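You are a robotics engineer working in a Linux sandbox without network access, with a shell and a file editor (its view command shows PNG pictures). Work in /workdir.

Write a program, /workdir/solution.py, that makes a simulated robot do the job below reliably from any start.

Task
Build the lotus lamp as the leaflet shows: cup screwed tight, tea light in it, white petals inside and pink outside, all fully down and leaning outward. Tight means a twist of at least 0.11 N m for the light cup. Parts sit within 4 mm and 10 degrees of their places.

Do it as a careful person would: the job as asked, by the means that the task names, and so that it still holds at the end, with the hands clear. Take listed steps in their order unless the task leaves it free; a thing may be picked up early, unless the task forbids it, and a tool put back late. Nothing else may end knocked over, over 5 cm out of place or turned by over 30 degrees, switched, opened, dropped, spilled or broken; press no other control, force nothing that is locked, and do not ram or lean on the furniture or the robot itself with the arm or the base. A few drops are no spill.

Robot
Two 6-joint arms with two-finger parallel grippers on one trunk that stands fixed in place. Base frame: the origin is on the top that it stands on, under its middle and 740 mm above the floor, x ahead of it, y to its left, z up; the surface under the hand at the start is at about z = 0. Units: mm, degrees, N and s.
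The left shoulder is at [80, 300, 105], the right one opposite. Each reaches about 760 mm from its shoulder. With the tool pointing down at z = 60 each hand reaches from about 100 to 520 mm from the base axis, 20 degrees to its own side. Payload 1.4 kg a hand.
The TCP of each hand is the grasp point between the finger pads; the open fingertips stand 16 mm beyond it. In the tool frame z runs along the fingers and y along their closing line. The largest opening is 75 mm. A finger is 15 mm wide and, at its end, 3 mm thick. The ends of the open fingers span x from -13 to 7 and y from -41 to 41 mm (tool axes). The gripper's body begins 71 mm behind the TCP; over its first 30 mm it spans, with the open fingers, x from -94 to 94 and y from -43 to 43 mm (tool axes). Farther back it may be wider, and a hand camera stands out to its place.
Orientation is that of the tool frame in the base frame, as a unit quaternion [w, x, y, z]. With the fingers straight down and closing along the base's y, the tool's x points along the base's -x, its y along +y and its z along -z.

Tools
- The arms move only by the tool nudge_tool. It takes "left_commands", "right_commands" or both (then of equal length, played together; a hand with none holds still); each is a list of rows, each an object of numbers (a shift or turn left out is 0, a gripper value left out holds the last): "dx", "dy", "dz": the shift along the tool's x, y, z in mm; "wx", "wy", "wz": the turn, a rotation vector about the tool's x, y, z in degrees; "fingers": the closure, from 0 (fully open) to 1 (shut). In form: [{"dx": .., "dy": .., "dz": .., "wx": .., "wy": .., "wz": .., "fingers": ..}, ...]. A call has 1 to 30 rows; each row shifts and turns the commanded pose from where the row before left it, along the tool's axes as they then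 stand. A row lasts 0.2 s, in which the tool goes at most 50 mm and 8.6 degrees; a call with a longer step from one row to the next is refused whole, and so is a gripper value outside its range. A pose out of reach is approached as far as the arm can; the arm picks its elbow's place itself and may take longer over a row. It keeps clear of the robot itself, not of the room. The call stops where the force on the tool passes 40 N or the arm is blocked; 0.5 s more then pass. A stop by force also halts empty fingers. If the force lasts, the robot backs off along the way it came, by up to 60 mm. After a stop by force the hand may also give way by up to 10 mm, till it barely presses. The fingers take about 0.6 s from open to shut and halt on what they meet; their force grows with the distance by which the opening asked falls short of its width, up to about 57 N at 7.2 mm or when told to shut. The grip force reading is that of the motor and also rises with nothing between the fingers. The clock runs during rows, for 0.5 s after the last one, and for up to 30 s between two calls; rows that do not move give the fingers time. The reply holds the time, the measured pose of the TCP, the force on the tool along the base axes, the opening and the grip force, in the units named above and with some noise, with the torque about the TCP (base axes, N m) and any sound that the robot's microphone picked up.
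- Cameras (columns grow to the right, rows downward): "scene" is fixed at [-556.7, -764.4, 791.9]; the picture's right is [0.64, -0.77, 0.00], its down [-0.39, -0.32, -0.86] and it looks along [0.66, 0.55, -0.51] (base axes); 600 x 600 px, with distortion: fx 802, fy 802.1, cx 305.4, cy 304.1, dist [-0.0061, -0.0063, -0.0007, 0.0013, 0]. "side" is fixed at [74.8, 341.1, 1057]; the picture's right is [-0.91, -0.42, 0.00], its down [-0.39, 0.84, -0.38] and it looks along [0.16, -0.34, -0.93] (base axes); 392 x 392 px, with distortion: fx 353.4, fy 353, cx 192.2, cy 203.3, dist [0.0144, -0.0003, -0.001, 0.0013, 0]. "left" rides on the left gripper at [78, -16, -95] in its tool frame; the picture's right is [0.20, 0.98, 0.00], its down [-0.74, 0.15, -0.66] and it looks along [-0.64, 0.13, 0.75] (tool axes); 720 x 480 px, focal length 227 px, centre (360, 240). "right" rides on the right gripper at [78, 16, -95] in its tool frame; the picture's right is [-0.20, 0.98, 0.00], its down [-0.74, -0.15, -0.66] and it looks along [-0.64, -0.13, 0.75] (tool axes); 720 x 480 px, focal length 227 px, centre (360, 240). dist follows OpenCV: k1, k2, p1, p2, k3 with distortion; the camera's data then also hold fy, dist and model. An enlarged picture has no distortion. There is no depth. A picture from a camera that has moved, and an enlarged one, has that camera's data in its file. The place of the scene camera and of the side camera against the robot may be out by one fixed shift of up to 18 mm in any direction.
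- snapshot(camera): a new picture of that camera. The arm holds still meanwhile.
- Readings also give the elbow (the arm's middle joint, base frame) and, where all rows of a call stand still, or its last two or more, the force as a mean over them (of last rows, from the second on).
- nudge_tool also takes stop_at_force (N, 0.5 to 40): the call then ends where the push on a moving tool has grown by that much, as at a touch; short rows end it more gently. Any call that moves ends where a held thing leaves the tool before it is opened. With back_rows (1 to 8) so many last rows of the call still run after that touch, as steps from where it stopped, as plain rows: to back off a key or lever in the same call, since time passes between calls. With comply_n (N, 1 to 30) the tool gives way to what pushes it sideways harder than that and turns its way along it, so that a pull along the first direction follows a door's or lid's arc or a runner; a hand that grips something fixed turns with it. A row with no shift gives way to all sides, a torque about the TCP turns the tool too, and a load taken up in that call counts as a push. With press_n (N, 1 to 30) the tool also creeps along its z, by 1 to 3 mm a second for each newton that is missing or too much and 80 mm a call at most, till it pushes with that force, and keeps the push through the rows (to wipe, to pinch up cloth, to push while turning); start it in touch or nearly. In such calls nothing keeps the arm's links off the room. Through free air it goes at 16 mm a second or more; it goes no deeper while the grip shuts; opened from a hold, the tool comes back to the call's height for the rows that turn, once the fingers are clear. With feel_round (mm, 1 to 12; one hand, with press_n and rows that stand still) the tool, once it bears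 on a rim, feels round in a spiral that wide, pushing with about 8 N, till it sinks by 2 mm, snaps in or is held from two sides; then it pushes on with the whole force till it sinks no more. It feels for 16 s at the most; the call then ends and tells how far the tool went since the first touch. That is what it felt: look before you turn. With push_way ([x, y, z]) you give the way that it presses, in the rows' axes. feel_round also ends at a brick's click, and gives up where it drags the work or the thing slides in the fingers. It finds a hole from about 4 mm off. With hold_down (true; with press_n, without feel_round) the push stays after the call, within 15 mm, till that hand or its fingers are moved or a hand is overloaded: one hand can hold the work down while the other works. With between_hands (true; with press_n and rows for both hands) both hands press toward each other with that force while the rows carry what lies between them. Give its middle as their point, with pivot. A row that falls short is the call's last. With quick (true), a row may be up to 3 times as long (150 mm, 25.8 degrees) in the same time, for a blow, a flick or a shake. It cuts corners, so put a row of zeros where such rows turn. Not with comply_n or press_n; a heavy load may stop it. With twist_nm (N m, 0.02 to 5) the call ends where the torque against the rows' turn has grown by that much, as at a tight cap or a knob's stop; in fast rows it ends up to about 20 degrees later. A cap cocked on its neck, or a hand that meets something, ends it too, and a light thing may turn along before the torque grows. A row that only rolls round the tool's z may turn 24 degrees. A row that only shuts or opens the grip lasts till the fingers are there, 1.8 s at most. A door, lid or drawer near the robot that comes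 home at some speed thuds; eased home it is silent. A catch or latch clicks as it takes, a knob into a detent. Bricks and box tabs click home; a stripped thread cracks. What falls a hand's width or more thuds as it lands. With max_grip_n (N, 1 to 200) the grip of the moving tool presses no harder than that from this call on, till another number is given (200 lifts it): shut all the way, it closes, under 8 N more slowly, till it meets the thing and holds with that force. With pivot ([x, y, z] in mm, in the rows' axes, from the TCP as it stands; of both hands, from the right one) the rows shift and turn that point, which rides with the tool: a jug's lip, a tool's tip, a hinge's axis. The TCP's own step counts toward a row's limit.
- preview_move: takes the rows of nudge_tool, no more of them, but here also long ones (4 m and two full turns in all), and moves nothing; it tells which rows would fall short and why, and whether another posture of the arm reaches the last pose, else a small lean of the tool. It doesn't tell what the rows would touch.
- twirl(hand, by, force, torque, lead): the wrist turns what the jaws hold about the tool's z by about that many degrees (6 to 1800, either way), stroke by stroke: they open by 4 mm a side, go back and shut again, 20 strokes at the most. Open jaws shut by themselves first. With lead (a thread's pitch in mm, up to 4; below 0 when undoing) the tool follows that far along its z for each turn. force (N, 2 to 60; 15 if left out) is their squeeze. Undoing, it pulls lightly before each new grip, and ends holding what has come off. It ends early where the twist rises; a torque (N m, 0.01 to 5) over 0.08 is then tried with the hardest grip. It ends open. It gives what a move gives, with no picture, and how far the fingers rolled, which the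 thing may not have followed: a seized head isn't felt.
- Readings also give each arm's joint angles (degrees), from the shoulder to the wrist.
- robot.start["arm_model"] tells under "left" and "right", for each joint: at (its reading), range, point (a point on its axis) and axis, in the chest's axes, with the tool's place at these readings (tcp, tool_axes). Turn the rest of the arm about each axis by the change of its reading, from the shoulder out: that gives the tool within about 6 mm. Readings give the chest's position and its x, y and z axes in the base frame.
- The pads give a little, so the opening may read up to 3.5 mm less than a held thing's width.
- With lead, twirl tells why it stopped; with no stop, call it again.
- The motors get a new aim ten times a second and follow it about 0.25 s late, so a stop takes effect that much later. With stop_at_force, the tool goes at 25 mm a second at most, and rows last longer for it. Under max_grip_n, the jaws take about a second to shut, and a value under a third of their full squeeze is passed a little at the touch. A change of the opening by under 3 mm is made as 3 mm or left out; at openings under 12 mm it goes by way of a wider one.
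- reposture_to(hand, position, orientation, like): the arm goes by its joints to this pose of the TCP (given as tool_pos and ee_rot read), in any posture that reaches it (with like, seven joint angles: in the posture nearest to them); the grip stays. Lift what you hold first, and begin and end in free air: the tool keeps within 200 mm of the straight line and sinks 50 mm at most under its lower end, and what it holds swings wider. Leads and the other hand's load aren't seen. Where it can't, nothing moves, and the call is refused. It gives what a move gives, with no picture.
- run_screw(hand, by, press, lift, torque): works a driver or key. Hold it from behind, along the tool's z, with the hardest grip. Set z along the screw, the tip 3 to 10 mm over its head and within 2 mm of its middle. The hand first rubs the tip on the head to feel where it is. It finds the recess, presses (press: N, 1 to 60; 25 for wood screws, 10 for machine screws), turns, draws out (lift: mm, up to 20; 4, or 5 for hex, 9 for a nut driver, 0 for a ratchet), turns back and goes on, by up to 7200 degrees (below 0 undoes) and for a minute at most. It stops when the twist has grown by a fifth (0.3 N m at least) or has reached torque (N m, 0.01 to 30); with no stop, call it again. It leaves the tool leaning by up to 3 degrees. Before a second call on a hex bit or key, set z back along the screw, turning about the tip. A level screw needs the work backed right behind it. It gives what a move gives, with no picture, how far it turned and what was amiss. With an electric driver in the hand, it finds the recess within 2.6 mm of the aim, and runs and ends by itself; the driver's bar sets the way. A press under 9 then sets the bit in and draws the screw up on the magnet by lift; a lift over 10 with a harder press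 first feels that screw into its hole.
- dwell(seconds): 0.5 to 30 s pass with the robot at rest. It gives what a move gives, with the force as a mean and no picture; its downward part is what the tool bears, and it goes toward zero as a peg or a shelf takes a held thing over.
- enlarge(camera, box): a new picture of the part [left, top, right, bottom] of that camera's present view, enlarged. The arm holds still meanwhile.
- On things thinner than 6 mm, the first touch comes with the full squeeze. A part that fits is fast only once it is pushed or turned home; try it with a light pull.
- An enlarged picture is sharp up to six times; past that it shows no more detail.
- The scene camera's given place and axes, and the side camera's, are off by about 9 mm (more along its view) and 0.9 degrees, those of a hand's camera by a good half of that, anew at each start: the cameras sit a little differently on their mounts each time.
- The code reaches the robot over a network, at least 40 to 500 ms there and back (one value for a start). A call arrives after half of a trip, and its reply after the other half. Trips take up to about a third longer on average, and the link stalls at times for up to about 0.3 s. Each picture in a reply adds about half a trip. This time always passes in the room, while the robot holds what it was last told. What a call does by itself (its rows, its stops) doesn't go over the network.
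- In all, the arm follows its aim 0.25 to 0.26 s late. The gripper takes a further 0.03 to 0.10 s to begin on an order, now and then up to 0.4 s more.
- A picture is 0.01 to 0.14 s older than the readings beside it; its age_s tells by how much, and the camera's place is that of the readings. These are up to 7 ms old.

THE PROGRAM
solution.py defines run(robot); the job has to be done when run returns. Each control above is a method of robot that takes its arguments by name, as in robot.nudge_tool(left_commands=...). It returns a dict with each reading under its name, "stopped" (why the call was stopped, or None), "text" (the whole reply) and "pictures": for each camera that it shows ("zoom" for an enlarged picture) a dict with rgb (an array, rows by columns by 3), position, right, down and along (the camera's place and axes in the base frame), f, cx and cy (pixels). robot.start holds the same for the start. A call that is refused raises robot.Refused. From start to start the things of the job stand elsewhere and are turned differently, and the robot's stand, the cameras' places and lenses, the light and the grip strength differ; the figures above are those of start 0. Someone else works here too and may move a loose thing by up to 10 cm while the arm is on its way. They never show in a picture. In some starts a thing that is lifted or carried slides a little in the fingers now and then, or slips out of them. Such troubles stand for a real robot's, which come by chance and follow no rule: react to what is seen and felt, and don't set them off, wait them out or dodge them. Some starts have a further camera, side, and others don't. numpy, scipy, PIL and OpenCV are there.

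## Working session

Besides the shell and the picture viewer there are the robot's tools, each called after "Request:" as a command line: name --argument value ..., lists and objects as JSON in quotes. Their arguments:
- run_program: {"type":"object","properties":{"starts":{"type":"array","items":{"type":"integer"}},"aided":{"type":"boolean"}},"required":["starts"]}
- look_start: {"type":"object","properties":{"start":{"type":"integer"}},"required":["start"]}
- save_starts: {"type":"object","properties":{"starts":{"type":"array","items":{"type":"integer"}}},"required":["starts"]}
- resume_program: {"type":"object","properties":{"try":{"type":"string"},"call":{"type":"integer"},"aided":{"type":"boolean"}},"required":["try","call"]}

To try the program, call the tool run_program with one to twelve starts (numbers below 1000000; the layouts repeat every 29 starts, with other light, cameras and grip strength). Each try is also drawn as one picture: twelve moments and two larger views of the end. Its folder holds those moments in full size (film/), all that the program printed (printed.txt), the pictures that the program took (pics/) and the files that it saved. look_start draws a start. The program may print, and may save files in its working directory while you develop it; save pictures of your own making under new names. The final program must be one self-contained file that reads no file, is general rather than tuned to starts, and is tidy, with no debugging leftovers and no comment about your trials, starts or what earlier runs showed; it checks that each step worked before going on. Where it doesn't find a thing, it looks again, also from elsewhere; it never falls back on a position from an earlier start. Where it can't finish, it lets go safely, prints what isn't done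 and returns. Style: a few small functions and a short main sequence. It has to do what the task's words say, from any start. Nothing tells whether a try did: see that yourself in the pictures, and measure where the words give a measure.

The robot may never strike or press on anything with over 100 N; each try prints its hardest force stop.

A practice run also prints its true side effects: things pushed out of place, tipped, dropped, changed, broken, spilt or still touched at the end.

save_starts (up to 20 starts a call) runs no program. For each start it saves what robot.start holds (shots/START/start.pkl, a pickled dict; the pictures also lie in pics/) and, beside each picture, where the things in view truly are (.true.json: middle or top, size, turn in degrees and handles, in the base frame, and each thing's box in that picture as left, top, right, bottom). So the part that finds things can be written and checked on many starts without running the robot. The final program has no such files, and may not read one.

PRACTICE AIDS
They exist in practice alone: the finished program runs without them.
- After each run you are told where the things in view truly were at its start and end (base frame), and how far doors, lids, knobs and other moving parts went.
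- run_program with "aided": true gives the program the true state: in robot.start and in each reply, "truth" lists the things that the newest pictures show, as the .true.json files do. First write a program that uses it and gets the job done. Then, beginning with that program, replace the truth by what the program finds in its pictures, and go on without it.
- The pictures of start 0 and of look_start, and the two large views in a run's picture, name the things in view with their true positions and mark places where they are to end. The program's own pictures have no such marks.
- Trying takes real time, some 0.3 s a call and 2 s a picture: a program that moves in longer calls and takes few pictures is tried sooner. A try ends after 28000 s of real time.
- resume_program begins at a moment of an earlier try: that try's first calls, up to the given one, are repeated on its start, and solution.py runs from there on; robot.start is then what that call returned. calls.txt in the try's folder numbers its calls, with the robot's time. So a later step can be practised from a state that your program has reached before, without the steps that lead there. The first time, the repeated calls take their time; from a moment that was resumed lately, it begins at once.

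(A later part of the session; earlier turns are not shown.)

```bash
cd /workdir; cat src/g_survey.py src/d_view.py
```

```text
# ---------------------------------------------------------------- surveying the table

def sharpness(eyes, points, seen):
    """For each eye and point: what a picture tells of the point's place, as an inverse covariance."""
    rays = points - eyes[:, None]
    across = np.eye(3) - unit(rays)[..., :, None] * unit(rays)[..., None, :]
    return across * (seen / (.3 + norm(rays) / 500))[..., None, None] ** 2


def overviews(cell, arm, told, places, count=7):
    """Wide pictures that add most to what is `told` of the places on the arm's side of the table."""
    cell.park(cell.other(arm))
    cell.open_to(arm, 15)
    targets = grid((150, 320, 500), cell.middle + np.arange(-400, 401, 160), [0])
    q = np.vstack([cell.viewpoints(arm, target, 260, 400, 45, 600)[0][:30] for target in targets if target[1] * arm.side > -100])
    centres, radii = arm.balls(q)
    clear = (centres[:, :93, 2].min(1) > 170) & (abs(centres[:, :93, 1] - cell.middle).max(1) < 600)
    q, centres = q[clear], centres[clear]
    cameras = arm.camera(q)
    rays, eyes = apply(inv(cameras), places), cameras[:, :3, 3]
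    seen = ((abs(rays[..., :2]) < rays[..., 2:] * [1.5, 1]).all(-1) & in_sight(eyes, places, centres[:, 1::2], radii[1::2] + 5)
            & in_sight(eyes, places, *[balls[90:] for balls in cell.other(arm).body()]))
    gains, chosen = sharpness(eyes, places, seen * unit(eyes[:, None] - places)[..., 2]), []
    for _ in range(count):
        best = (np.linalg.slogdet(told + gains)[1] @ (places[:, 1] * arm.side > -100)).argmax()
        told += gains[best]
        chosen.append(q[best])
        gains[best] = 0
    for q in short_order(arm.q, chosen):
        cell.travel(arm, q)
        view = cell.look(arm)
        view.slack = 1.
        yield view


class Evidence:
    """For each little cube of the space over the table: the share of the pictures that show each colour there."""
    STEP, SHAPE = 4., (175, 311, 26)
    KINDS = dict(LOOKS, gold={YELLOW: 1, WOOD: 1}, table={TABLE: 1}, foreign={OTHER: 1, GREEN: 1})

    def __init__(self, views, middle):
        self.views, self.origin = views, np.array([24, middle - 620, 1])
        places = self.origin + self.STEP * grid(*map(range, self.SHAPE[:2]), [0])
        values = np.array([[looks.get(kind, 0) for kind in range(HIDDEN)] for looks in self.KINDS.values()])
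        shares = np.zeros((len(values), len(places), self.SHAPE[2]), np.float32)
        for layer in range(self.SHAPE[2]):
            points, votes = places + (0, 0, self.STEP * layer), np.zeros((HIDDEN + 1, len(places)))
            for view in views:
                votes[view.colours(points), np.arange(len(points))] += np.minimum(view.scale(points), 1) ** 2
            shares[..., layer] = values @ votes[:HIDDEN] / (votes[:HIDDEN].sum(0) + .1)
        self.shares = dict(zip(self.KINDS, shares.reshape(-1, *self.SHAPE)))
        self.places = places.reshape(*self.SHAPE[:2], 3)[..., :2]
        self.solid = self.shares['table'] < .01

    def cubes(self, points):
        return tuple(np.clip(np.rint((points - self.origin) / self.STEP).astype(int), 0, np.array(self.SHAPE) - 1).T)

    def footprint(self, points):
        """The places on the table under these points, with a margin."""
        marks = np.zeros(self.SHAPE[:2], bool)
        marks[self.cubes(points)[:2]] = True
        return ndimage.binary_fill_holes(ndimage.maximum_filter(marks, 5))

    def explain(self, points):
        """Clears the colours at, over and under the points of a thing that is known."""
        marks = np.zeros(self.SHAPE, bool)
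        marks[self.cubes(points)] = True
        marks = ndimage.maximum_filter(marks, (3, 3, 11))
        for kind in ('white', 'pink', 'gold', 'table'):
            self.shares[kind][marks] = 0

    def best(self, part, near):
        """How well the part can explain the colours near that point (at most 1), and at which pose."""
        fields = [(self.shares[colour] - self.shares['table'], self.shares[colour]) for colour, _, _ in part.probes]
        middle = shift(*-part.probes[0][1].mean(0))

        def sample(field, points):
            return ndimage.map_coordinates(field, np.moveaxis((points - self.origin) / self.STEP, -1, 0), order=1, mode='nearest')

        def score(poses):
            inside, outside = [np.concatenate([sample(field[k], apply(poses @ middle, probe[1 + k]))
                                               for field, probe in zip(fields, part.probes)], -1) for k in (0, 1)]
            lowest = apply(poses @ middle, part.balls)[..., 2].min(-1)
            likely = np.minimum(.03 * lowest, 0) - .004 * np.maximum(lowest - 8, 0) + .06 * poses[..., 2, 2]
            return inside.mean(-1) - 1.3 * outside.mean(-1) + likely

        seeds = near + RNG.normal(size=(4000, 3)) * [9, 9, 9]
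        poses = shift(*seeds.T) @ turn('z', RNG.uniform(0, 360, len(seeds))) @ turn('x', RNG.uniform(0, 360, len(seeds)))
        scores = score(poses)
        for step, keep in zip(np.geomspace(6, 1, 30), np.geomspace(120, 6, 30).astype(int)):
            poses = poses[np.argsort(-scores)[:keep]]
            tries = poses[:, None] @ motion(RNG.normal(size=(keep, 16, 6)) * step * [1, 1, 1, 2, 2, 3] * RNG.random((keep, 16, 1)))
            tries[:, 0] = poses
            scores = score(tries)
            poses, scores = tries[np.arange(keep), scores.argmax(1)], scores.max(1)
        return scores.max(), Thing(part, poses[scores.argmax()] @ middle)

    def find(self, parts, allowed):
        """The likeliest things in the allowed places, one at most for each of these parts, which are of one colour."""
        found, untried = [], allowed.copy()
        like = self.shares[parts[0].probes[0][0]]
        for _ in range(len(parts) + 3):
            blobs = ndimage.uniform_filter(like - self.shares['table'], (6, 6, 3)) - .8 * ndimage.uniform_filter(like, (25, 25, 3))
            blobs = np.where(untried[..., None], blobs[..., :19] - .01 * np.arange(19), -1)
            spot = self.origin + self.STEP * np.array(np.unravel_index(blobs.argmax(), blobs.shape))
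            untried &= norm(self.places - spot[:2]) > 15
            rough = [self.best(part, spot) for part in dict.fromkeys(parts)]
            fits = [(score, thing, best_fit(thing.part, thing.part.guesses(thing.pose), self.views, (8, 6, 4, 3, 2, 2)))
                    for score, thing in rough if score > max(.3, max(rough, key=lead)[0] - .2)]
            if fits:
                score, thing, fitted = max(fits, key=lambda item: item[0] + item[2].share)
                self.explain(np.vstack([thing.skin(), apply(fitted.pose, thing.part.skin)]))
                if allowed[self.cubes(apply(fitted.pose, thing.part.centre))[:2]]:
                    found.append((score + fitted.share, Thing(thing.part, fitted.pose)))
        ranked = [thing for score, thing in sorted(found, key=lead, reverse=True) if score > 1]
        return [thing for part in dict.fromkeys(parts) for thing in [t for t in ranked if t.part is part][:parts.count(part)]]

    def racks(self):
        wood, racks = (self.shares['wood'] - self.shares['table'])[..., 6], []
        for _ in range(3):
            blobs = ndimage.uniform_filter(wood, 47, mode='constant', cval=-1)
            if blobs.max() > .6:
                place = self.places.reshape(-1, 2)[blobs.argmax()]
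                guesses = [(shift(*place) @ turn('z', yaw), (9, 9, 1, .2, .2, 9)) for yaw in range(0, 180, 30)]
                found = best_fit(RACK, guesses, self.views, (16, 12, 8, 5, 3, 2))
                wood = np.where(norm(self.places - place) < 130, -1, wood)
                racks += [Thing(RACK, upright(found.pose))] if found.share > .5 else []
        return racks

    def foot(self, known):
        """Along the table: where the cards at the back begin, as the table is not seen any farther."""
        covered = ndimage.minimum_filter1d(self.solid[..., 0] & ~known, 7, axis=0, origin=-3) & (self.places[..., 0] > 470)
        foot = np.where(covered, self.places[..., 0], 760).min(0)
        return ndimage.minimum_filter(ndimage.grey_closing(foot, 45), 9) - 2

    def clutter(self, known):
        """Points on the low things that are none of the known ones."""
        far = ~ndimage.maximum_filter(known, 11)[..., None]
        solid = (self.solid & (far | (self.shares['foreign'] > .6)))[..., 1:8]
        solid &= ndimage.uniform_filter(solid.astype(np.float32), 3) > .3
        solid &= ~ndimage.binary_erosion(np.pad(solid, ((0, 0), (0, 0), (1, 0)), constant_values=True))[..., 1:]
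        return self.origin + self.STEP * (np.argwhere(solid) + (0, 0, 1))


def read_table(views, lamp, middle, wanted):
    """The wanted parts that these pictures show, and points on all else. `lamp` holds points on the lamp."""
    evidence = Evidence(views, middle)
    racks = evidence.racks()
    on_racks, on_lamp = evidence.footprint(np.vstack([Cell.MAST[:1]] + [rack.skin() for rack in racks])), evidence.footprint(lamp)
    evidence.explain(np.vstack([lamp, Cell.MAST[Cell.MAST[:, 2] < 100]]))
    x, y = np.moveaxis(evidence.places, -1, 0)
    large = ndimage.grey_opening(evidence.solid[..., 1] & ~on_racks & ~on_lamp, 20, mode='nearest')
    on_mounts = (x < 105) & (abs(abs(y) - 300) < 110)
    allowed = ~ndimage.maximum_filter(large, 5) & ~on_mounts & (abs(y - middle) < 575)
    things = []
    for colour, places in (('pink', allowed), ('white', allowed), ('gold', allowed & ~on_racks & ~on_lamp)):
        parts = [part for part in wanted if part.probes[0][0] == colour]
        things += evidence.find(parts, places) if parts else []
    known = on_racks | on_lamp | evidence.footprint(np.vstack([lamp] + [thing.skin() for thing in things]))
    foot = evidence.foot(known)
    evidence.solid[on_lamp | (x > ndimage.minimum_filter(foot, 15) - 32)] = False
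    cards = [np.c_[foot + LEAN * z, y[0], np.full(len(foot), z)][::2] for z in range(0, 280, 7)]
    return things, np.vstack([evidence.clutter(known)] + cards + [rack.skin() for rack in racks])


# ---------------------------------------------------------------- pictures

OTHER, TABLE, ROSE, PALE, GREY, YELLOW, GREEN, WOOD, HIDDEN = range(9)
LOOKS = {'white': {PALE: 1, GREY: .7}, 'pink': {ROSE: 1}, 'yellow': {YELLOW: 1, WOOD: .7}, 'wood': {WOOD: 1},
         'gold': {YELLOW: 1, WOOD: 1, PALE: .7, GREY: .7, OTHER: .7}}


def tones(rgb):
    """Redness, blueness and lightness of each pixel."""
    r, g, b = cv2.split(np.log(cv2.GaussianBlur(rgb.astype(np.float32), (0, 0), .9) + 4))
    return np.dstack([r - g, b - g, g])


def table_tone(rgb):
    """The tone of the table, the bluest large surface; all colours are judged against it."""
    pixels = tones(rgb)[::4, ::4].reshape(-1, 3)
    pixels = pixels[pixels[:, 2] > 3.7]
    blue = pixels[:, 1] - pixels[:, 0]
    tone = np.median(pixels[(blue > np.percentile(blue, 82)) & (blue < np.percentile(blue, 92))], 0)
    for _ in range(4):
        tone = np.median(pixels[norm(pixels[:, :2] - tone[:2]) < .1], 0)
    return tone


def label(red, blue, light):
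    plain = (abs(red - .22) < .15) & (abs(blue + .2) < .17)
    table = (abs(red) < .16) & (abs(blue) < .13) & (blue - red > -.13) | (abs(red + .15) < .15) & (abs(blue - .12) < .12)
    rules = {TABLE: table, ROSE: (red > .42) & (blue > -.2) & (blue < .35 * red), PALE: plain & (light > .1),
             GREY: plain, YELLOW: (blue < -.95) & (red > .2), GREEN: (red < -.05) & (blue < -.3),
             WOOD: (blue < -.37) & (red > .1)}
    return np.select(list(rules.values()), list(rules), OTHER).astype(np.uint8)


class View:
    """A hand camera's picture, with each pixel labelled by its colour."""

    def __init__(self, arm, picture):
        self.arm, self.focal, self.rgb = arm, picture['f'], np.ascontiguousarray(picture['rgb'], np.uint8)
        self.slack = .01    # by how much the camera's place may be out
        self.centre = np.array([picture['cx'], picture['cy']]) - .5
        reading = arm.reading.copy()
        axes = np.array([picture[axis] for axis in ('right', 'down', 'along')]).T
        reading[:3, :3] = Rotation.from_matrix(axes @ arm.lens[:3, :3].T).as_matrix()
        self.q = unchain(inv(arm.shoulder) @ reading)[0]
        self.place(arm.camera(self.q))
        red, blue, light = cv2.split(tones(self.rgb) - arm.table_tone)
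        self.labels, self.light = label(red, blue, light), np.exp(light / 2).astype(np.float16)

    def place(self, pose):
        self.pose, self.inverse = pose, inv(pose)

    def project(self, points):
        seen = apply(self.inverse, points)
        return self.focal * seen[..., :2] / np.maximum(seen[..., 2:], 1) + self.centre

    def scale(self, points):
        """Pixels to the millimetre at these points."""
        return self.focal / np.maximum(apply(self.inverse, points)[..., 2], 1)

    def pick(self, image, pixels, outside):
        x, y = np.moveaxis(np.rint(np.clip(pixels, -1, 1e4)).astype(np.int32), -1, 0)
        height, width = image.shape
        inside = (x >= 0) & (y >= 0) & (x < width) & (y < height)
        return np.where(inside, image[np.clip(y, 0, height - 1), np.clip(x, 0, width - 1)], outside)

    def colours(self, points):
        return self.pick(self.labels, self.project(points), HIDDEN)

    def hide(self, centres, radii):
        """Marks the convex hull of these balls as hidden."""
        front = apply(self.inverse, centres)[:, 2] > radii + 5
        rings = facing(centres[front] - self.pose[:3, 3])[:, None] @ np.c_[circle(1, count=10), np.zeros(10)][..., None]
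        points = centres[front, None] + rings[..., :3, 0] * radii[front, None, None]
        if len(points):
            pixels = np.clip(self.project(points.reshape(-1, 3)), -8000, 8000).astype(np.int32)
            cv2.fillConvexPoly(self.labels, cv2.convexHull(pixels), HIDDEN)

    def field(self, colour, pixels):
        """How much these pixels look like the inside of a solid of that colour; nan where it can't be told."""
        labels = self.pick(self.labels, pixels, HIDDEN)
        if colour in LOOKS:
            return likeness(colour)[labels]
        covered = np.isin(labels, (HIDDEN, ROSE, PALE, GREY, TABLE) if colour == 'light' else HIDDEN)
        return np.where(covered, np.nan, 2 * self.pick(self.light, pixels, 0).astype(float))

    def match(self, colour, points, normals, reach):
        """For each edge point: how far along its normal (mm) the edge lies, whether one is found, and whether one should be."""
        scale, steps = self.scale(points), np.arange(-10, 11)
        offsets = np.maximum(reach * scale / 10, .5)[:, None] * np.arange(-13, 14)
        beside = normals[:, None, ::-1] * [1, -1] * np.array([-1.5, 0, 1.5])[:, None, None, None]
        pixels = np.clip(self.project(points)[:, None] + offsets[..., None] * normals[:, None] + beside, -9, 9999)
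        like = self.field(colour, pixels).mean(0)
        rgb = cv2.remap(self.rgb, pixels.reshape(-1, 27, 2).astype(np.float32), None, cv2.INTER_LINEAR).reshape(3, -1, 27, 3).mean(0)
        change, hue, leaving = fall(rgb), unit(rgb[:, 3:24] + 4), fall(like)
        darker = (change * hue).sum(-1)
        contrast = norm(change - darker[..., None] * hue / 2) / norm(rgb.mean(1) + 15)[:, None]
        inside = np.nan_to_num(like[:, :21] + like[:, np.r_[0, 1, :19]]) > .6 if colour in LOOKS else darker > 0
        peaks = (contrast >= ndimage.maximum_filter1d(contrast, 3).clip(.08)) & (abs(steps) < 10) & np.isfinite(leaving) & inside
        merit = contrast.clip(0, .25) + .15 * ndimage.maximum_filter1d(np.nan_to_num(leaving).clip(0), 5)
        best = (peaks * merit / (1 + (steps / 6) ** 2)).argmax(1)[:, None]
        weights = (contrast - np.take_along_axis(contrast, best, 1) / 2).clip(0) * (abs(steps + 10 - best) <= 3) + 1e-9
        in_view = np.isfinite(leaving[:, 10])
        found = peaks.any(1) & in_view
        due = in_view & ((colour not in LOOKS) | ~(like[:, 6:21] > .6).all(1))
        return (weights * offsets[:, 3:24]).sum(1) / weights.sum(1) / scale, found, found | due


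def fall(values):
    """By how much values fall along lines of 27, at the middle 21."""
    return sum(w * (values[:, 3 - k:24 - k] - values[:, 3 + k:24 + k]) for k, w in ((1, .3), (2, .4), (3, .3)))


def shown(part, pose, views):
    """The share of the part's middle that has its colour in these pictures, where nothing hides it."""
    colour, points, _ = part.probes[0]
    labels = np.concatenate([view.colours(apply(pose, points)) for view in views])
    own = likeness(colour)[labels] > 0
    return (own.sum() + 2) / ((own | ~np.isin(labels, (HIDDEN, ROSE, PALE))).sum() + 3)


def likeness(colour):
    return np.array([LOOKS[colour].get(kind, 0) for kind in range(HIDDEN)] + [np.nan])


@dataclass
class Fit:
    pose: np.ndarray
    share: float    # of the visible outline that lies on edges in the pictures
    count: int      # of the edge points that do
    spread: np.ndarray  # covariance of a shift and a turn about the shape's centre
    shifts: np.ndarray  # of the shape in each view, within its slack


def edge_equations(shape, pose, view, reach):
    """For each edge found: how a small motion of the shape moves it, how far it is off, and its noise."""
    equations, visible = [np.zeros((0, 8))], 0
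    for colour, points, normals in shape.edges(view, pose):
        if not len(points):
            continue
        miss, found, seen = view.match(colour, points, normals, reach)
        rays = apply(view.inverse, points)
        push = np.c_[normals, -(normals * rays[:, :2]).sum(1) / rays[:, 2]] @ view.pose[:3, :3].T
        lever = np.radians(np.cross(points - apply(pose, shape.centre), push))
        equations.append(np.c_[push, lever, miss, np.hypot(.2, .5 / view.scale(points))][found])
        visible += seen.sum()
    return np.vstack(equations), visible


def covariance(doubt, size):
    return doubt if np.ndim(doubt) == 2 else np.eye(size) * np.square(doubt)


def fit(shape, pose, views, doubt=(6, 6, 6, 8, 8, 8), reaches=(6, 4, 3, 2, 1.2, 1)):
    """The pose near `pose` that lays the shape's edges on the pictures. `doubt` tells how far off it may be,
    and each view's slack how far off its camera may be: both as standard deviations, or as a covariance."""
    prior = inv(block_diag(covariance(doubt, 6), *[covariance(view.slack, 3) for view in views]))
    total = np.zeros(len(prior))
    for reach in reaches:
        blocks, visible = [], 0
        for k, view in enumerate(views):
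            rows, seen = edge_equations(shape, shift(*total[6 + 3 * k:9 + 3 * k]) @ pose, view, reach)
            blocks.append(np.c_[rows[:, :6], np.kron(np.eye(len(views))[k], rows[:, :3]), rows[:, 6:]])
            visible += seen
        rows = np.vstack(blocks)
        slopes, miss, noise = rows[:, :-2], rows[:, -2], np.maximum(rows[:, -1], (reach - 1) / 4)
        step = np.zeros(len(prior))
        for tolerance in (4, 2, 1.5, 1.5):
            weights = 1 / (noise ** 2 + ((miss - slopes @ step) / tolerance) ** 2) / shape.redundancy
            normal = (slopes.T * weights) @ slopes + prior
            step = np.linalg.solve(normal, (slopes.T * weights) @ miss - prior @ total)
        total += step
        pivot = shift(*apply(pose, shape.centre))
        pose = pivot @ motion(step[:6]) @ inv(pivot) @ pose
    count = int((abs(miss - slopes @ step) < 2 * noise).sum())
    return Fit(pose, count / max(visible, 1), count, inv(normal)[:6, :6], total[6:].reshape(-1, 3))


def best_fit(part, guesses, views, reaches=(8, 6, 4, 3, 2, 1.3, 1, 1, 1), favour=1.):
    """The best of the fits from these guesses; the first is favoured by a factor."""
    fits = [fit(part, pose, views, doubt, reaches) for pose, doubt in guesses]
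    return max(fits, key=lambda found: found.share * found.count ** .5 * (favour if found is fits[0] else 1))
```

```bash
cd /workdir; cat src/a_geometry.py src/b_parts.py src/c_arm.py
```

```text
"""Builds the lotus lamp: cup, tea light, five white petals, five pink petals.

The arms are first calibrated against the lamp's base with their own cameras. Parts are found by
colour and measured by fitting their outlines. A petal is picked where it lies, passed between the
hands till it is held upright by the edges of its blade, and pushed into its slot.
Units: mm, degrees, N. Poses are 4 x 4 matrices; the table is z = 0.
"""
import functools
import heapq
import itertools
import operator
from dataclasses import dataclass, replace

import cv2
import numpy as np
from scipy import ndimage
from scipy.linalg import block_diag
from scipy.optimize import least_squares
from scipy.spatial import cKDTree
from scipy.spatial.distance import cdist
from scipy.spatial.transform import Rotation

cv2.setNumThreads(1)
RNG = np.random.default_rng(0)


class Trouble(Exception):
    """A step did not work."""


class NoWay(Trouble):
    """There is no room for a move."""


# ---------------------------------------------------------------- poses

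def turn(axis, degrees):
    """Rotation(s) about the axis 'x', 'y' or 'z'."""
    a = np.radians(np.asarray(degrees, float))
    i, j = {'x': (1, 2), 'y': (2, 0), 'z': (0, 1)}[axis]
    T = np.tile(np.eye(4), a.shape + (1, 1))
    T[..., i, i] = T[..., j, j] = np.cos(a)
    T[..., j, i] = np.sin(a)
    T[..., i, j] = -np.sin(a)
    return T


def shift(x=0., y=0., z=0.):
    offset = np.stack(np.broadcast_arrays(x, y, z), -1)
    T = np.tile(np.eye(4), offset.shape[:-1] + (1, 1))
    T[..., :3, 3] = offset
    return T


def motion(x):
    """Pose(s) from a shift and a rotation vector."""
    x = np.asarray(x, float)
    T = shift(x[..., 0], x[..., 1], x[..., 2])
    T.reshape(-1, 4, 4)[:, :3, :3] = Rotation.from_rotvec(x.reshape(-1, 6)[:, 3:], degrees=True).as_matrix()
    return T


def twist(T):
    """Shift and rotation vector of pose(s)."""
    return np.concatenate([T[..., :3, 3], Rotation.from_matrix(T[..., :3, :3]).as_rotvec(degrees=True)], -1)


def apply(T, points):
    """Points (n x 3, or one) moved by pose(s)."""
    points = np.asarray(points, float)
    moved = np.atleast_2d(points) @ np.swapaxes(T[..., :3, :3], -1, -2) + T[..., None, :3, 3]
    return moved[..., 0, :] if points.ndim == 1 else moved


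def norm(v):
    return np.linalg.norm(v, axis=-1)


def unit(v):
    return v / np.maximum(norm(v), 1e-9)[..., None]


def apart(A, B):
    """Distance and angle between two poses."""
    d = twist(inv(A) @ B)
    return norm(d[..., :3]), norm(d[..., 3:])


def circle(radius, z=0., count=36):
    a = np.linspace(0, 2 * np.pi, count, endpoint=False)
    return np.stack([radius * np.cos(a), radius * np.sin(a), np.full(count, float(z))], 1)


def grid(*axes):
    return np.stack(np.meshgrid(*axes, indexing='ij'), -1).reshape(-1, len(axes)).astype(float)


def facing(direction):
    """Rotation(s) that point z along the direction(s)."""
    x, y, z = np.moveaxis(unit(direction), -1, 0)
    return turn('z', np.degrees(np.arctan2(y, x))) @ turn('y', np.degrees(np.arccos(z)))


def upright(T):
    """The pose set level on the table."""
    return shift(*T[:2, 3]) @ turn('z', twist(T)[5])


def between(A, B, step=6., angle=3.):
    """Poses along the straight way from A (left out) to B."""
    change = twist(inv(A) @ B)
    count = int(max(norm(change[:3]) / step, norm(change[3:]) / angle)) + 1
    return A @ motion(np.linspace(0, 1, count + 1)[1:, None] * change)


inv, lead = np.linalg.inv, operator.itemgetter(0)


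# ---------------------------------------------------------------- the parts

YELLOW_TOP, GREEN_TOP, STUD_TOP, SLOT_DEPTH = 53., 40.9, 64., 19.


class Part:
    """A part made of convex solids, each given by its colour and its corners."""
    redundancy = 4      # so many neighbouring edge points share their errors
    seats = None        # its places in the base's frame
    mouth = drop = 0.   # how far above such a place it enters, and is let go

    def __init__(self, name, solids, skin, probes):
        self.name, self.solids, self.skin = name, solids, skin
        self.probes = probes    # each is a colour, points that have it, and points nearby that don't
        self.centre = skin.mean(0)
        self.balls = skin[cKDTree(skin).query(np.unique(np.round(skin / 9) * 9, axis=0))[1]]

    def guesses(self, pose):
        """Poses that may be meant by this rough one, each with how far off it may be."""
        standing = (upright(shift(*apply(pose, self.centre))), (6, 6, 2, .3, .3, .3))
        tipped = [(pose @ shift(*self.centre) @ turn('x', flip) @ shift(*-self.centre), (6, 6, 6, 15, 15, 15)) for flip in (0, 180)]
        return [standing] if pose[2, 2] > .8 and pose[2, 3] < 15 else tipped + [standing]

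    def edges(self, view, pose):
        """For each solid: its colour, points of its outline, and their outward normals in the picture."""
        outlines = []
        for colour, corners in self.solids:
            pixels = view.project(apply(pose, corners))
            hull = cv2.convexHull(pixels.astype(np.float32), returnPoints=False)[:, 0]
            normals = unit(pixels[np.roll(hull, -1)] - pixels[hull])[:, ::-1] * [1, -1]
            outlines.append((colour, corners[hull], normals, (normals * pixels[hull]).sum(1)))
        for k, (colour, corners, normals, _) in enumerate(outlines):
            sides = np.roll(corners, -1, 0) - corners
            ends = np.cumsum(norm(sides))
            stations = np.arange(1, ends[-1], 2.)
            i = np.searchsorted(ends, stations)
            points = apply(pose, corners[i] + sides[i] * (1 - (ends[i] - stations) / norm(sides[i]))[:, None])
            pixels = view.project(points)
            outside = np.all([((pixels @ n.T - d).max(1) > 1.5) | (j == k) for j, (_, _, n, d) in enumerate(outlines)], 0)
            yield colour, points[outside], normals[i][outside]


def flat_edges(view, pose, points, beyond):
    """Points on the edges of a level face, and their normals in the picture, toward the points beyond them."""
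    points, beyond = apply(pose, points), apply(pose, beyond)
    pixels = view.project(points)
    normals = unit(view.project(points + np.cross(beyond - points, pose[:3, 2])) - pixels)[:, ::-1] * [1, -1]
    return points, normals * np.sign((normals * (view.project(beyond) - pixels)).sum(1))[:, None]


class Round(Part):
    """A round part; each solid is a colour and a list of (radius, height)."""

    def __init__(self, name, *solids):
        skin = [circle(r * share, z, 16) for _, rings in solids for r, z in rings for share in (1, .55)]
        colour, ((radius, low), (_, high)) = solids[0]
        probes = [(colour, np.vstack([circle(radius - 2, low + 2, 12), circle(radius - 2, high - 2, 12), circle(8, high - 2, 4)]),
                   np.vstack([circle(radius + 9, high, 12), circle(radius + 12, low, 12)]))]
        super().__init__(name, [(colour, np.vstack([circle(r, z) for r, z in rings])) for colour, rings in solids], np.vstack(skin), probes)


class Cup(Round):
    """The cup. Its rim and its floor are brighter than its walls, which shows it against any ground."""
    INNER, FLOOR = 20.6, 16.

    def edges(self, view, pose):
        yield from super().edges(view, pose)
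        eye, ring = apply(inv(pose), view.pose[:3, 3]), circle(1, count=64)
        if eye[2] > 60 and view.scale(pose[:3, 3]) > 1.2:
            floor = ring * self.INNER + (0, 0, self.FLOOR)
            far = norm((floor + (eye - floor) * (28 - self.FLOOR) / (eye[2] - self.FLOOR))[:, :2]) < self.INNER - 1.5
            points = np.vstack([floor[far], ring[far] * self.INNER + (0, 0, 28), ring[~far] * 22.7 + (0, 0, 28)])
            yield 'bright', *flat_edges(view, pose, points, points + np.vstack([ring[far], -ring[far], ring[~far]]))


class Petal(Part):
    """A petal. Its frame is at the foot of the tab: z up the tab, y the way the blade leans."""
    KNEE, FOLD, THICK = 23.9, 15.8, 5.55
    STATIONS = np.array([0, .2, .38, .52, .68, .86, 1])

    def __init__(self, colour, length, widths, lean, ring, top, phase):
        self.colour, self.length, self.widths = colour, length, widths
        self.slots = turn('z', phase - 90 + 72 * np.arange(5)) @ shift(0, ring, top)
        self.seats, self.mouth = self.slots @ shift(z=-SLOT_DEPTH), SLOT_DEPTH
        self.knee = shift(z=self.KNEE) @ turn('x', -lean)
        half = self.half(self.STATIONS, (0, 1))
        tab = np.vstack([grid((-8.2, 8.2), (-2.35, 2.35), [0]), grid((-8.9, 8.9), (-3.05, 3.05), (1, 25))])
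        skin = np.vstack([self.surface(20, 4), grid(np.linspace(-9, 9, 5), (-3, 3), np.linspace(0, 24, 7))])
        inside, outside = [self.half(np.linspace(.06, .94, 8), shares, (0,), more) for shares, more in (((.3, .85), 0), ((1,), 6))]
        probes = [(colour, np.vstack([inside, inside * [-1, 1, 1]]), np.vstack([outside, outside * [-1, 1, 1]])),
                  ('white', grid((-6, 6), [0], (3, 9, 15, 21)), np.vstack([grid((-15, 15), [0], (2, 10)), grid((-5, 5), [0], [-6])]))]
        super().__init__(colour + ' petal', [('white', tab), (colour, half), (colour, half * [-1, 1, 1])], skin, probes)

    def half(self, along, across, faces=(-THICK / 2, THICK / 2), more=0.):
        """Points on both faces of one half of the blade, at these shares of its length and width."""
        x, y, z = grid(across, faces, along).T
        x = x * np.interp(z, self.STATIONS, self.widths) + more
        return apply(self.knee @ turn('z', -self.FOLD), np.c_[x, y, z * self.length])

    def guesses(self, pose):
        chord = shift(*self.centre) @ facing(apply(self.knee, (0, 0, self.length)))
        blade = self.knee @ shift(z=.47 * self.length)
        flips = [frame @ turn(axis, angle) @ inv(frame)
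                 for frame, axis, angle in ((chord, 'z', 0), (chord, 'z', 180), (blade, 'y', 180), (blade, 'x', 180))]
        return [(pose @ flip, (6, 6, 6, 10, 10, 10)) for flip in flips]

    def surface(self, along, across):
        half = self.half(np.linspace(0, 1, along), np.linspace(0, 1, across))
        return np.vstack([half, half * [-1, 1, 1]])


WHITE = Petal('white', 69.8, (8.8, 16.1, 21.5, 22.5, 19.4, 10.7, .1), 17.9, 37.5, YELLOW_TOP, 0)
PINK = Petal('pink', 76., (8.9, 19.8, 26.5, 27.6, 23.7, 13.2, .2), 42.4, 60., GREEN_TOP, 36)
CUP = Cup('cup', ('gold', [(22.7, 14), (22.7, 28)]), ('gold', [(12, 0), (12, 14)]))
LIGHT = Round('tea light', ('white', [(18.9, 0), (18.9, 24)]), ('yellow', [(2.5, 24), (5, 32), (.5, 45)]))
CUP.seats, CUP.mouth, CUP.drop = shift(z=[YELLOW_TOP]), STUD_TOP - YELLOW_TOP, 4.
LIGHT.seats, LIGHT.mouth, LIGHT.drop = shift(z=[69.5]), 11.5, 3.
DRUM = Round('yellow tier', ('yellow', [(48.85, GREEN_TOP), (48.85, YELLOW_TOP)]))
RACK = Part('rack', [('wood', grid((-90, 90), (-100, 100), (0, 27)))],
            np.array([point for point in grid(np.linspace(-90, 90, 61), np.linspace(-100, 100, 67), np.linspace(0, 27, 10))
                      if (abs(point) > [89, 99, 26]).any()]),
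            [('wood', grid(np.linspace(-85, 85, 6), np.linspace(-95, 95, 6), [26]),
              np.vstack([grid((-100, 100), np.linspace(-95, 95, 6), [26]), grid(np.linspace(-85, 85, 6), (-110, 110), [26])]))])


class Base:
    """The lamp's base. It is measured by the rims of its yellow top and of its ten slots."""
    centre, redundancy = np.array([0, 0, YELLOW_TOP]), 1
    slots = np.concatenate([WHITE.slots, PINK.slots])
    skin = np.vstack([circle(r, z, int(1.3 * r)) for r, z in (
        (12, 53), (24, 53), (34, 53), (42, 53), (49, 53), (49, 47), (56, 41), (62, 41), (68, 41), (73.6, 41),
        (73.6, 35), (76, 29), (84, 26), (86, 18), (86, 8))] + [circle(3, STUD_TOP, 4)])

    def __init__(self):
        long = grid(np.linspace(-7.5, 7.5, 8), (-3.4, 3.4), [0])
        short = grid((-9.55, 9.55), (-1.8, 0, 1.8), [0])
        rim, inward = np.vstack([long, short]), -np.sign(np.vstack([long * [0, 1, 0], short * [1, 0, 0]]))
        self.rims = np.vstack([circle(48.85, YELLOW_TOP, 90), *apply(self.slots, rim)])
        self.beyond = np.vstack([circle(49.85, YELLOW_TOP, 90), *apply(self.slots, rim + inward)])

    def edges(self, view, pose):
        yield 'light', *flat_edges(view, pose, self.rims, self.beyond)


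@dataclass(eq=False)
class Thing:
    part: Part
    pose: np.ndarray

    def skin(self):
        return apply(self.pose, self.part.skin)


BASE = Base()


# ---------------------------------------------------------------- the arms

UPPER, FORE, CRANK, WRIST, HAND, OFFSET = 264., 245., 60., 73.9, 166.4, 43.7
LOW = np.array([-148, -88, 2, -88, -88, -118.])
HIGH = np.array([148, 118, 175, 88, 88, 118.])
LEVERS = np.radians([400, 450, 350, 220, 200, 110])
STICKING = np.array([.4, .6, .8, .9, .9, .9])   # a joint that is sent back by less than this may not follow
LINKS = (('z', (0, 0, 0)), ('y', (20, 0, 0)), ('y', (0, 0, UPPER)), ('y', (-CRANK, 0, FORE)),
         ('x', (0, 0, WRIST)), ('z', (0, 0, 0)))
FINGER_ROWS = ((13.5, -2, 4.5, 2.3, 3), (7, -8, 4, 2.8, 4), (0, -14, 4, 3.5, 4), (-8, -20, 3, 4.5, 4),
               (-18, -27, 2, 6.5, 4), (-30, -34, 0, 9, 4), (-44, -48, -4, 13, 4))
LINK_BALLS = {3: [(0, 0, 0, 44), (0, 0, 40, 36), (-66, 0, 74, 42)],
              2: [(-55, 0, z, 40) for z in (20, 70, 120, 170, 210)],
              1: [(0, 0, 264, 55)] + [(0, 0, z, 42) for z in (180, 120, 60)],
              0: [(0, 0, -60, 50), (15, 0, 0, 55)]}
BODY_BOXES = (((60, 300, 0), (42, 104, 70)), ((60, -300, 0), (42, 104, 70)), ((0, 0, 0), (52, 52, 75)), ((0, 0, 0), (34, 34, 500)))
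OUTERMOST = [0, 1, 4, 5, 14, 15, 20, 21, 30, 31, 36, 37, 46, 47, 52, 53, 54, 55, 58, 59, 62, 63, 64, 67, 83, 84]
LUMPS = {'finger': slice(0, 64, 2), 'thumb': slice(1, 64, 2), 'palm': slice(64, 84), 'camera': slice(84, 90),
         'wrist': slice(90, 93), 'forearm': slice(93, 98), 'upper arm': slice(98, 102), 'shoulder': slice(102, 104)}


def chain(q):
    """The six link frames and the tool frame, from the shoulder's frame."""
    frames, T = [], np.eye(4)
    for k, (axis, offset) in enumerate(LINKS):
        T = T @ shift(*offset) @ turn(axis, q[..., k])
        frames.append(T)
    return frames + [T @ shift(OFFSET, 0, HAND)]


def unchain(T):
    """Joint angles for tool pose(s), and by how much they are within reach."""
    x, z = T[..., :3, 0], T[..., :3, 2]
    w = T[..., :3, 3] - HAND * z - OFFSET * x
    swing = np.arctan2(w[..., 1], w[..., 0])
    c, s = np.cos(swing), np.sin(swing)
    (x_out, x_left), (z_out, z_left) = [(c * v[..., 0] + s * v[..., 1], c * v[..., 1] - s * v[..., 0]) for v in (x, z)]
    yaw = np.arcsin(np.clip(-z_left, -1, 1))
    pitch = np.arctan2(z_out, z[..., 2]) % (2 * np.pi)
    out, up = norm(w[..., :2]) - 20 - WRIST * np.sin(pitch), w[..., 2] - WRIST * np.cos(pitch)
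    fore, span = np.hypot(FORE, CRANK), np.hypot(out, up)
    bend = np.arccos(np.clip((span ** 2 - UPPER ** 2 - fore ** 2) / (2 * UPPER * fore), -1, 1))
    lift = np.arctan2(out, up) - np.arctan2(fore * np.sin(bend), UPPER + fore * np.cos(bend))
    elbow = bend + np.arctan2(CRANK, FORE)
    roll = np.arctan2(x_left * np.cos(yaw) + (x_out * np.sin(pitch) + x[..., 2] * np.cos(pitch)) * np.sin(yaw),
                      x_out * np.cos(pitch) - x[..., 2] * np.sin(pitch))
    q = np.degrees(np.stack([swing, lift, elbow, pitch - lift - elbow, yaw, roll], -1))
    return q, np.minimum(UPPER + fore - span, norm(w[..., :2]) - 50) / 2


def sag(q):
    """How far each joint gives way under the arm's weight, by its softness and its play."""
    lift, fore, pitch = np.moveaxis(np.radians(np.cumsum(q[..., 1:4], -1)), -1, 0)
    yaw = np.radians(q[..., 4])
    wrist = (1.2 + .67 * np.cos(yaw)) * np.sin(pitch) - .09 * np.cos(pitch)
    elbow = wrist + 5.13 * np.sin(fore) - 1.44 * np.cos(fore)
    torques = np.stack([0 * yaw, elbow + 7.97 * np.sin(lift), elbow, wrist, .67 * np.cos(pitch) * np.sin(yaw), 0 * yaw], -1)
    return torques * [0, .045, .07, .22, .3, 0] + np.tanh(torques / .1) * [0, .15, 0, .13, .15, 0]


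@functools.cache
def shut_gripper(side):
    balls = [(x, s * r, z, r) for z, x0, x1, r, n in FINGER_ROWS for x in np.linspace(x0, x1, n) for s in (-1, 1)]
    balls += [(x, s * 19, -62, 14) for x in np.linspace(-84, -4, 5) for s in (-1, 1)]
    balls += [(x, y, -75, 14) for x in (-80, -56, -32, -8) for y in (-33, -11, 11, 33)]
    balls += [(-44, 0, z, 32) for z in (-105, -135, -165)] + [(-76, 0, -98, 20), (85, -17 * side, -104, 22)]
    balls += [(x, -side * (x + 20) / 6, -115, 8) for x in (-5, 10, 25, 40, 55)]
    return np.array(balls, float)


def gripper_balls(side, width):
    """Centres (in the tool frame) and radii of balls that fill the gripper at these opening(s)."""
    balls = shut_gripper(side)
    jaws = np.sign(balls[:, :3]) * [0, .5, 0] * (np.arange(len(balls)) < 64)[:, None]
    return balls[:, :3] + np.multiply.outer(width, jaws), balls[:, 3]


class Arm:
    """An arm with its camera. Joint angles q are as read; `errors` tells how the real arm differs:
    six joint offsets, the camera's place on the hand, and the shoulder's place on the table."""
    DOUBT = np.array([.5, .5, .6, 3, 2, 2.5, 3, 3, 8, .3, .3, .3, 12, 6, 3, .5, .5, .1])

    def __init__(self, name, start):
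        self.name, self.side = name, 1 if name == 'left' else -1
        self.shoulder = shift(60, 300 * self.side, 105)
        self.lens = (shift(78, -16.2 * self.side, -95) @ turn('z', -90 - 11.7 * self.side)
                     @ turn('x', 41.05) @ turn('z', 180))
        self.rest = np.array([45. * self.side, -25, 105, 60, 0, 0])
        self.errors = np.zeros(len(self.DOUBT))
        self.table_tone = table_tone(start['pictures'][name]['rgb'])
        self.load = self.grip = self.hold = None    # the part in the hand, how it is held, its pose in the tool frame
        self.pinching = False
        self.read(start)
        self.aim = self.reading
        self.padding = np.minimum(.03 * norm(self.balls(self.rest, 0)[0] - self.tool(self.rest)[:3, 3]), 8)

    def read(self, reply):
        self.reading = shift(*reply[self.name + '_tool_pos'])
        self.reading[:3, :3] = Rotation.from_quat(np.roll(reply[self.name + '_ee_rot'], -1)).as_matrix()
        self.q = unchain(inv(self.shoulder) @ self.reading)[0]
        self.width, self.moment = reply[self.name + '_width'], reply[self.name + '_moment']

    def realign(self, share):
        """Draws the aim toward the reading, lest it drift away from the one that the robot keeps."""
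        self.aim = self.aim @ motion(share * twist(inv(self.aim) @ self.reading))

    def goal(self):
        """The joint angles that the arm was last sent to."""
        return unchain(inv(self.shoulder) @ self.aim)[0]

    def parked(self):
        return abs(self.q - self.rest).max() < 3

    def frames(self, q, errors=None):
        errors = self.errors if errors is None else errors
        mount = self.shoulder @ motion(errors[12:])
        return [mount @ frame for frame in chain(q + errors[:6] + sag(q + errors[:6]))]

    def tool(self, q=None):
        return self.frames(self.q if q is None else q)[-1]

    def eye(self, errors=None):
        """The camera's pose in the tool frame."""
        return self.lens @ motion((self.errors if errors is None else errors)[6:12])

    def camera(self, q, errors=None):
        return self.frames(q, errors)[-1] @ self.eye(errors)

    def solve(self, T):
        """Joint angles for true tool pose(s), and their distance from the arm's limits."""
        q, spare = unchain(inv(self.shoulder @ motion(self.errors[12:])) @ T)
        q = q - sag(q - sag(q)) - self.errors[:6]
        return q, np.minimum(spare, np.minimum(q - LOW, HIGH - q).min(-1))

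    def balls(self, q, width=None):
        """Centres and radii of balls that fill the arm, in the order of LUMPS."""
        frames = self.frames(q)
        centres, radii = gripper_balls(self.side, self.width if width is None else width)
        links = [(frames[link], np.array(balls, float)) for link, balls in LINK_BALLS.items()]
        return (np.concatenate([apply(frames[-1], centres)] + [apply(T, balls[:, :3]) for T, balls in links], -2),
                np.concatenate([radii] + [balls[:, 3] for _, balls in links]))

    def guard(self, q, width):
        """The gap between the hand and the rest of the robot, as the robot itself reckons it from its readings."""
        frames = [self.shoulder @ frame for frame in chain(q)]
        centres, radii = gripper_balls(self.side, width)
        centres, radii = apply(frames[-1], centres[..., OUTERMOST, :]), radii[OUTERMOST]
        gaps = [norm(np.maximum(abs(centres - middle) - half, 0)) - radii for middle, half in BODY_BOXES]
        gaps += [norm(centres - apply(frames[link], ball[:3])[..., None, :]) - radii - ball[3]
                 for link in (1, 0) for ball in LINK_BALLS[link]]
        return np.min(gaps, (0, -1))

    def body(self):
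        """Balls that fill the arm as it stands, with its load."""
        centres, radii = self.balls(self.q)
        if not self.load:
            return centres, radii
        load = apply(self.tool() @ self.hold, self.load.balls)
        return np.vstack([centres, load]), np.r_[radii, np.full(len(load), 2.)]
```

```bash
cd /workdir; ls runs | tail -15; ls runs/049* | head -40; cat dev/near.py; cat dev/wrapper.py; wc -l dev/tr.py; cat dev/tr.py
```

```text
048_start129
048_start132
048_start135
049_start136
049_start137
049_start138
049_start139
049_start140
049_start141
049_start142
049_start143
049_start144
049_start145
049_start146
049_start147
runs/049_start136:
calls.txt
film
film.png
pics
printed.txt
solution.py

runs/049_start137:
calls.txt
film
film.png
pics
printed.txt
solution.py

runs/049_start138:
calls.txt
film
film.png
pics
printed.txt
solution.py

runs/049_start139:
calls.txt
film
film.png
pics
printed.txt
solution.py

runs/049_start140:
calls.txt
film
film.png
pics
printed.txt
solution.py

# pictures of an unlogged run that look at a point: near.py RUN x y z first last count
from load import *
import json,glob
run=sys.argv[1]; P=np.array(sys.argv[2:5],float); a,b,n=map(int,sys.argv[5:8]); L=[]
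for f in sorted(glob.glob('/workdir/runs/'+run+'/pics/*_zoom.json'),key=lambda f:int(f.split('/')[-1].split('_')[0])):
    k=int(f.split('/')[-1].split('_')[0]); d=json.load(open(f)); r=P-d['position']; z=r@d['along']
    if not a<=k<=b or z<0: continue
    u,v=d['f']*(r@d['right'])/z+d['cx'],d['f']*(r@d['down'])/z+d['cy']
    if abs(u-360)<200 and abs(v-240)<130: L.append((k,f))
print([k for k,_ in L]); ims=[]
for i in np.unique(np.linspace(0,len(L)-1,n).round().astype(int)):
    im=cv2.imread(L[i][1][:-4]+'png'); cv2.putText(im,str(L[i][0]),(5,40),0,1.3,(0,255,255),3); ims.append(im)
tile(ims,4,400)
import sys; sys.path.insert(0,'/workdir/dev'); import tr
def run(robot):
    tr.LIMIT[0]=2100
    try: tr.M.run(tr.begin(robot))
    except SystemExit: pass
87 dev/tr.py
# development: step log and checkpoints around the real program
from aid import *
import load as M, traceback
R=None; JOB=[None]; LIMIT=[1e9]
def T(): return R.t
def note(*a): R.say('==',*a); print(f'#{R.n} t{T():.0f}',*a,file=NOTES,flush=True)
def nm(x):
    if isinstance(x,(Arm,Part,Grip)): return x.name
    if isinstance(x,Thing): return f'{x.part.name}@{apply(x.pose,x.part.centre).round().astype(int).tolist()}'
    if isinstance(x,(int,np.integer)): return str(x)
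    return ''
def wrap(name,after=None):
    f=getattr(M,name)
    def g(*a,**k):
        if R.t>LIMIT[0]: note('time limit'); raise SystemExit
        note(name,*filter(None,map(nm,a)))
        try: r=f(*a,**k)
        except Trouble as e:
            if not hasattr(e,'told'): e.told=1; note('!!!!',name,e,[f.name+':'+str(f.lineno) for f in traceback.extract_tb(e.__traceback__)[1:] if f.name not in('g','<lambda>')])
            raise
        if after: after(r,*a)
        return r
    setattr(M,name,g)
def truth(names,near):
    if not R.truth: return ''
    c=[t for t in R.truth if any(n in t['name'] for n in names)]
    if not c: return ''
    t=min(c,key=lambda t:norm(np.array(t['centre'])-near)); return t['centre'],t['yaw'],t['tilt']
def ck(name):
    job=JOB[0]; d={k:v for k,v in job.cell.__dict__.items() if k not in('robot','tree')}
    pickle.dump((d,{k:v for k,v in job.__dict__.items() if k!='cell'},R.n),open(f'ck{R.n:04d}_{name}.pkl','wb'))
def a_survey(r,job): note('  base',twist(job.base)[[0,1,5]].round(),[nm(t) for t in job.loose]); ck('survey')
def a_fit(r,job,part): ck(part.name.split()[0])
def a_seize(r,cell,arm,part,pose,grip,views): note('  width %.1f of %.1f'%(arm.width,grip.width),'slid',twist(inv(grip.pose)@inv(arm.hold)).round(1))
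def a_sight(r,job,arm):
    P=job.base@arm.load.seats; S=P[norm(P[:,:2,3]-r[:2,3]).argmin()]; s=''
    B=[truepose(t)[1] for t in R.truth or [] if t['name']=='lotus base']
    if B:
        G=frame_map(job.base,R.truth); part=arm.load; V=np.vstack([c for _,c in part.solids]); c=(V.max(0)+V.min(0))/2
        c2=[t for t in R.truth if truepose(t)[0] is part]
        if c2:
            t=min(c2,key=lambda t:norm(apply(G,np.array(t['centre'],float))-apply(r,c))); s=('true centre - seen',(apply(inv(S),apply(G,np.array(t['centre'],float)))-apply(inv(S)@r,c)).round(1),'tilt',t['tilt'])
    note('  seen',twist(inv(S)@r).round(1),'believed',twist(inv(S)@arm.tool()@arm.hold).round(1),*s)
def a_inspect(r,job): note('  filled',sorted((p.name[0],k) for p,k in job.filled))
_shown=M.shown
def shown(part,pose,views):
    r=_shown(part,pose,views); R.say('    shown',part.name,round(r,2)); 
    if len(views)>1 or r<.7: note('  shown',part.name,round(r,2),[round(float(_shown(part,pose,[v])),2) for v in views])
    return r
M.shown=shown
_best=M.best_fit
def best_fit(part,guesses,views,*a,**k):
    was=SNAP[0]; SNAP[0]=False; f=_best(part,guesses,views,*a,**k); SNAP[0]=was
    if len(views)<8:
        note('  best_fit',part.name,[v.n for v in views],'share %.2f n %d'%(f.share,f.count),'moved %.1f/%.0f'%(norm(apply(f.pose,part.centre)-apply(guesses[0][0],part.centre)),apart(f.pose,guesses[0][0])[1]))
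        if was:
            for v,d in zip(views,f.shifts): snap(v,[(part,shift(*d)@f.pose)],'' if not os.path.exists(f'o{v.n:03d}.jpg') else 'n')
    return f
M.best_fit=best_fit
for n,a in dict(calibrate=None,survey=a_survey,inspect=a_inspect,clear_hands=None,lay_down=None,fit_part=a_fit,remeasure=None,seize=a_seize,hand_over=None,seat=None,sight_load=a_sight,
                tighten=lambda r,job:ck('tight'),build=None).items(): wrap(n,a)
IN=[None]
_sink=M.sink
def sink(cell,arm,place):
    IN[0]=place; OUT.clear()
    try: r=_sink(cell,arm,place)
    finally: IN[0]=None
    note('  sink',r,' '.join(OUT)); return r
M.sink=sink; OUT=[]
_fo=Cell.follow
def fo(cell,arm,path,**k):
    r=_fo(cell,arm,path,**k)
    if IN[0] is not None and arm.load: OUT.append(('|' if k else '')+'(%.1f %.1f %.1f)'%tuple((inv(IN[0])@arm.tool()@arm.hold)[:3,3])+('F%.0f'%R.last[arm.name+'_contact_force'][2] if k else ''))
    return r
Cell.follow=fo
_init=Job.__init__
def init(s,robot): _init(s,robot); JOB[0]=s
Job.__init__=init
def begin(robot):
    global R,NOTES
    R=Log(robot); NOTES=open('notes.txt','w'); return R
def resume(robot,path):
    R=begin(robot); d,j,n=pickle.load(open(glob.glob(path)[0],'rb')); R.n=n
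    cell=Cell.__new__(Cell); cell.__dict__.update(d); cell.robot=R; cell.put('mast',Cell.MAST)
    for a in cell.arms: a.read(robot.start)
    job=Job.__new__(Job); job.__dict__.update(j); job.cell=cell; JOB[0]=job
    return job
```

```bash
cd /workdir; cat runs/049_start138/printed.txt | head -30; ls runs/049_start138/film | head -30; wc -l runs/049_start138/calls.txt; ls runs/049_start138/pics | wc -l; cat dev/aid.py | head -120
```

```text
Trouble: the white petal is not where it was
Trouble: no white petal can be picked up
Trouble: no white petal can be picked up
Trouble: no white petal can be picked up
Trouble: no white petal can be picked up
Trouble: no white petal can be picked up
Trouble: no white petal can be picked up
Trouble: the white petal is not where it was
Trouble: no white petal can be picked up
Trouble: no loose white petal is to be seen
Trouble: no white petal can be picked up
Trouble: no white petal can be picked up
Trouble: no white petal can be picked up
Trouble: no white petal can be picked up
Trouble: no white petal can be picked up
Trouble: no white petal can be picked up
Not done: white petal, pink petal, pink petal, pink petal, pink petal, pink petal
00_0s.png
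01_54s.png
02_117s.png
03_277s.png
04_441s.png
05_680s.png
06_949s.png
07_1169s.png
08_1461s.png
09_2020s.png
10_2490s.png
11_2932s.png
1435 runs/049_start138/calls.txt
1160
# development: checkpoints and a world made from the truth
from hooks import *
import copyreg,os,json,glob
def _part(n): return {p.name:p for p in (WHITE,PINK,CUP,LIGHT,DRUM,RACK)}[n]
for _c in (Part,Petal,Round,Cup): copyreg.pickle(_c,lambda p:(_part,(p.name,)))
def _obj(cls,d):
    o=getattr(load,cls).__new__(getattr(load,cls)); o.__dict__.update(d); return o
for _n in ('Arm','Grip','Thing','Fit'):
    if hasattr(load,_n): copyreg.pickle(getattr(load,_n),lambda o:(_obj,(type(o).__name__,o.__dict__)))
START=int(os.getcwd().split('start')[-1]) if 'start' in os.getcwd() else 0
def save(cell,name,**extra):
    d={k:v for k,v in cell.__dict__.items() if k not in('robot','tree')}
    pickle.dump((d,cell.robot.n,cell.robot.known,extra),open(f'/workdir/dev/ck/{START}_{name}.pkl','wb'))
    print('checkpoint',name,'call',cell.robot.n); cell.robot.say('CHECKPOINT',name,cell.robot.n)
def restore(robot,name):
    d,n,known,extra=pickle.load(open(f'/workdir/dev/ck/{START}_{name}.pkl','rb'))
    cell=Cell.__new__(Cell); cell.__dict__.update(d); cell.robot=Log(robot); cell.robot.n=n; cell.robot.known=known; cell.put('mast',Cell.MAST)
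    for a in cell.arms: a.read(robot.start)
    return cell,extra
def layout(s):
    th={}
    for f in _g.glob(f'/workdir/shots/{s%29}/pics/*.true.json'):
        for t in json.load(open(f))['things']: th[(t['name'],tuple(t['centre']))]=t
    return list(th.values())
import glob as _g
def frame_map(base,truth):
    B=truepose([t for t in truth if t['name']=='lotus base'][0])[1]
    return min((base@turn('z',72*k)@inv(B) for k in range(5)),key=lambda G:abs(twist(G)[5]))
def boxpts(t,G):
    w,h,z=t['size']; n=lambda v:int(v/5)+2
    P=np.vstack([grid(np.linspace(-w/2,w/2,n(w)),np.linspace(-h/2,h/2,n(h)),[z/2]),grid(np.linspace(-w/2,w/2,n(w)),[-h/2,h/2],np.linspace(-z/2,z/2,n(z))),grid([-w/2,w/2],np.linspace(-h/2,h/2,n(h)),np.linspace(-z/2,z/2,n(z)))])
    return apply(G@shift(*t['centre'])@turn('z',t['yaw']),P)
def brief(R,*names):
    return [(t['name'][-5:],t['centre'],t['yaw'],t['tilt']) for t in R.truth if any(n in t['name'] for n in names)]
def rel(R,seat,G=None):
    """true pose of the petal nearest to a seat, in the true seat's frame"""
    R.snapshot(camera='side') if 'side' in R.cams else R.snapshot(camera='scene')
    B=[truepose(t)[1] for t in R.truth if t['name']=='lotus base']
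    c=[t for t in R.truth if t['name']=='lotus petal']
    if not c or not B: return None
    t=min(c,key=lambda t:norm(np.array(t['centre'])-seat[:3,3]-[0,0,50])); part,P=truepose(t)
    S=B[0]@part.slots@shift(z=-SLOT_DEPTH); S=S[norm(S[:,:3,3]-seat[:3,3]).argmin()]
    V=np.vstack([c for _,c in part.solids]); c=(V.max(0)+V.min(0))/2
    return 'centre off',(apply(inv(S),np.array(t['centre']))-c).round(1).tolist(),'yaw',round((t['yaw']-twist(S)[5]+180)%360-180),'tilt',t['tilt']
Log.cams=('side',)
```

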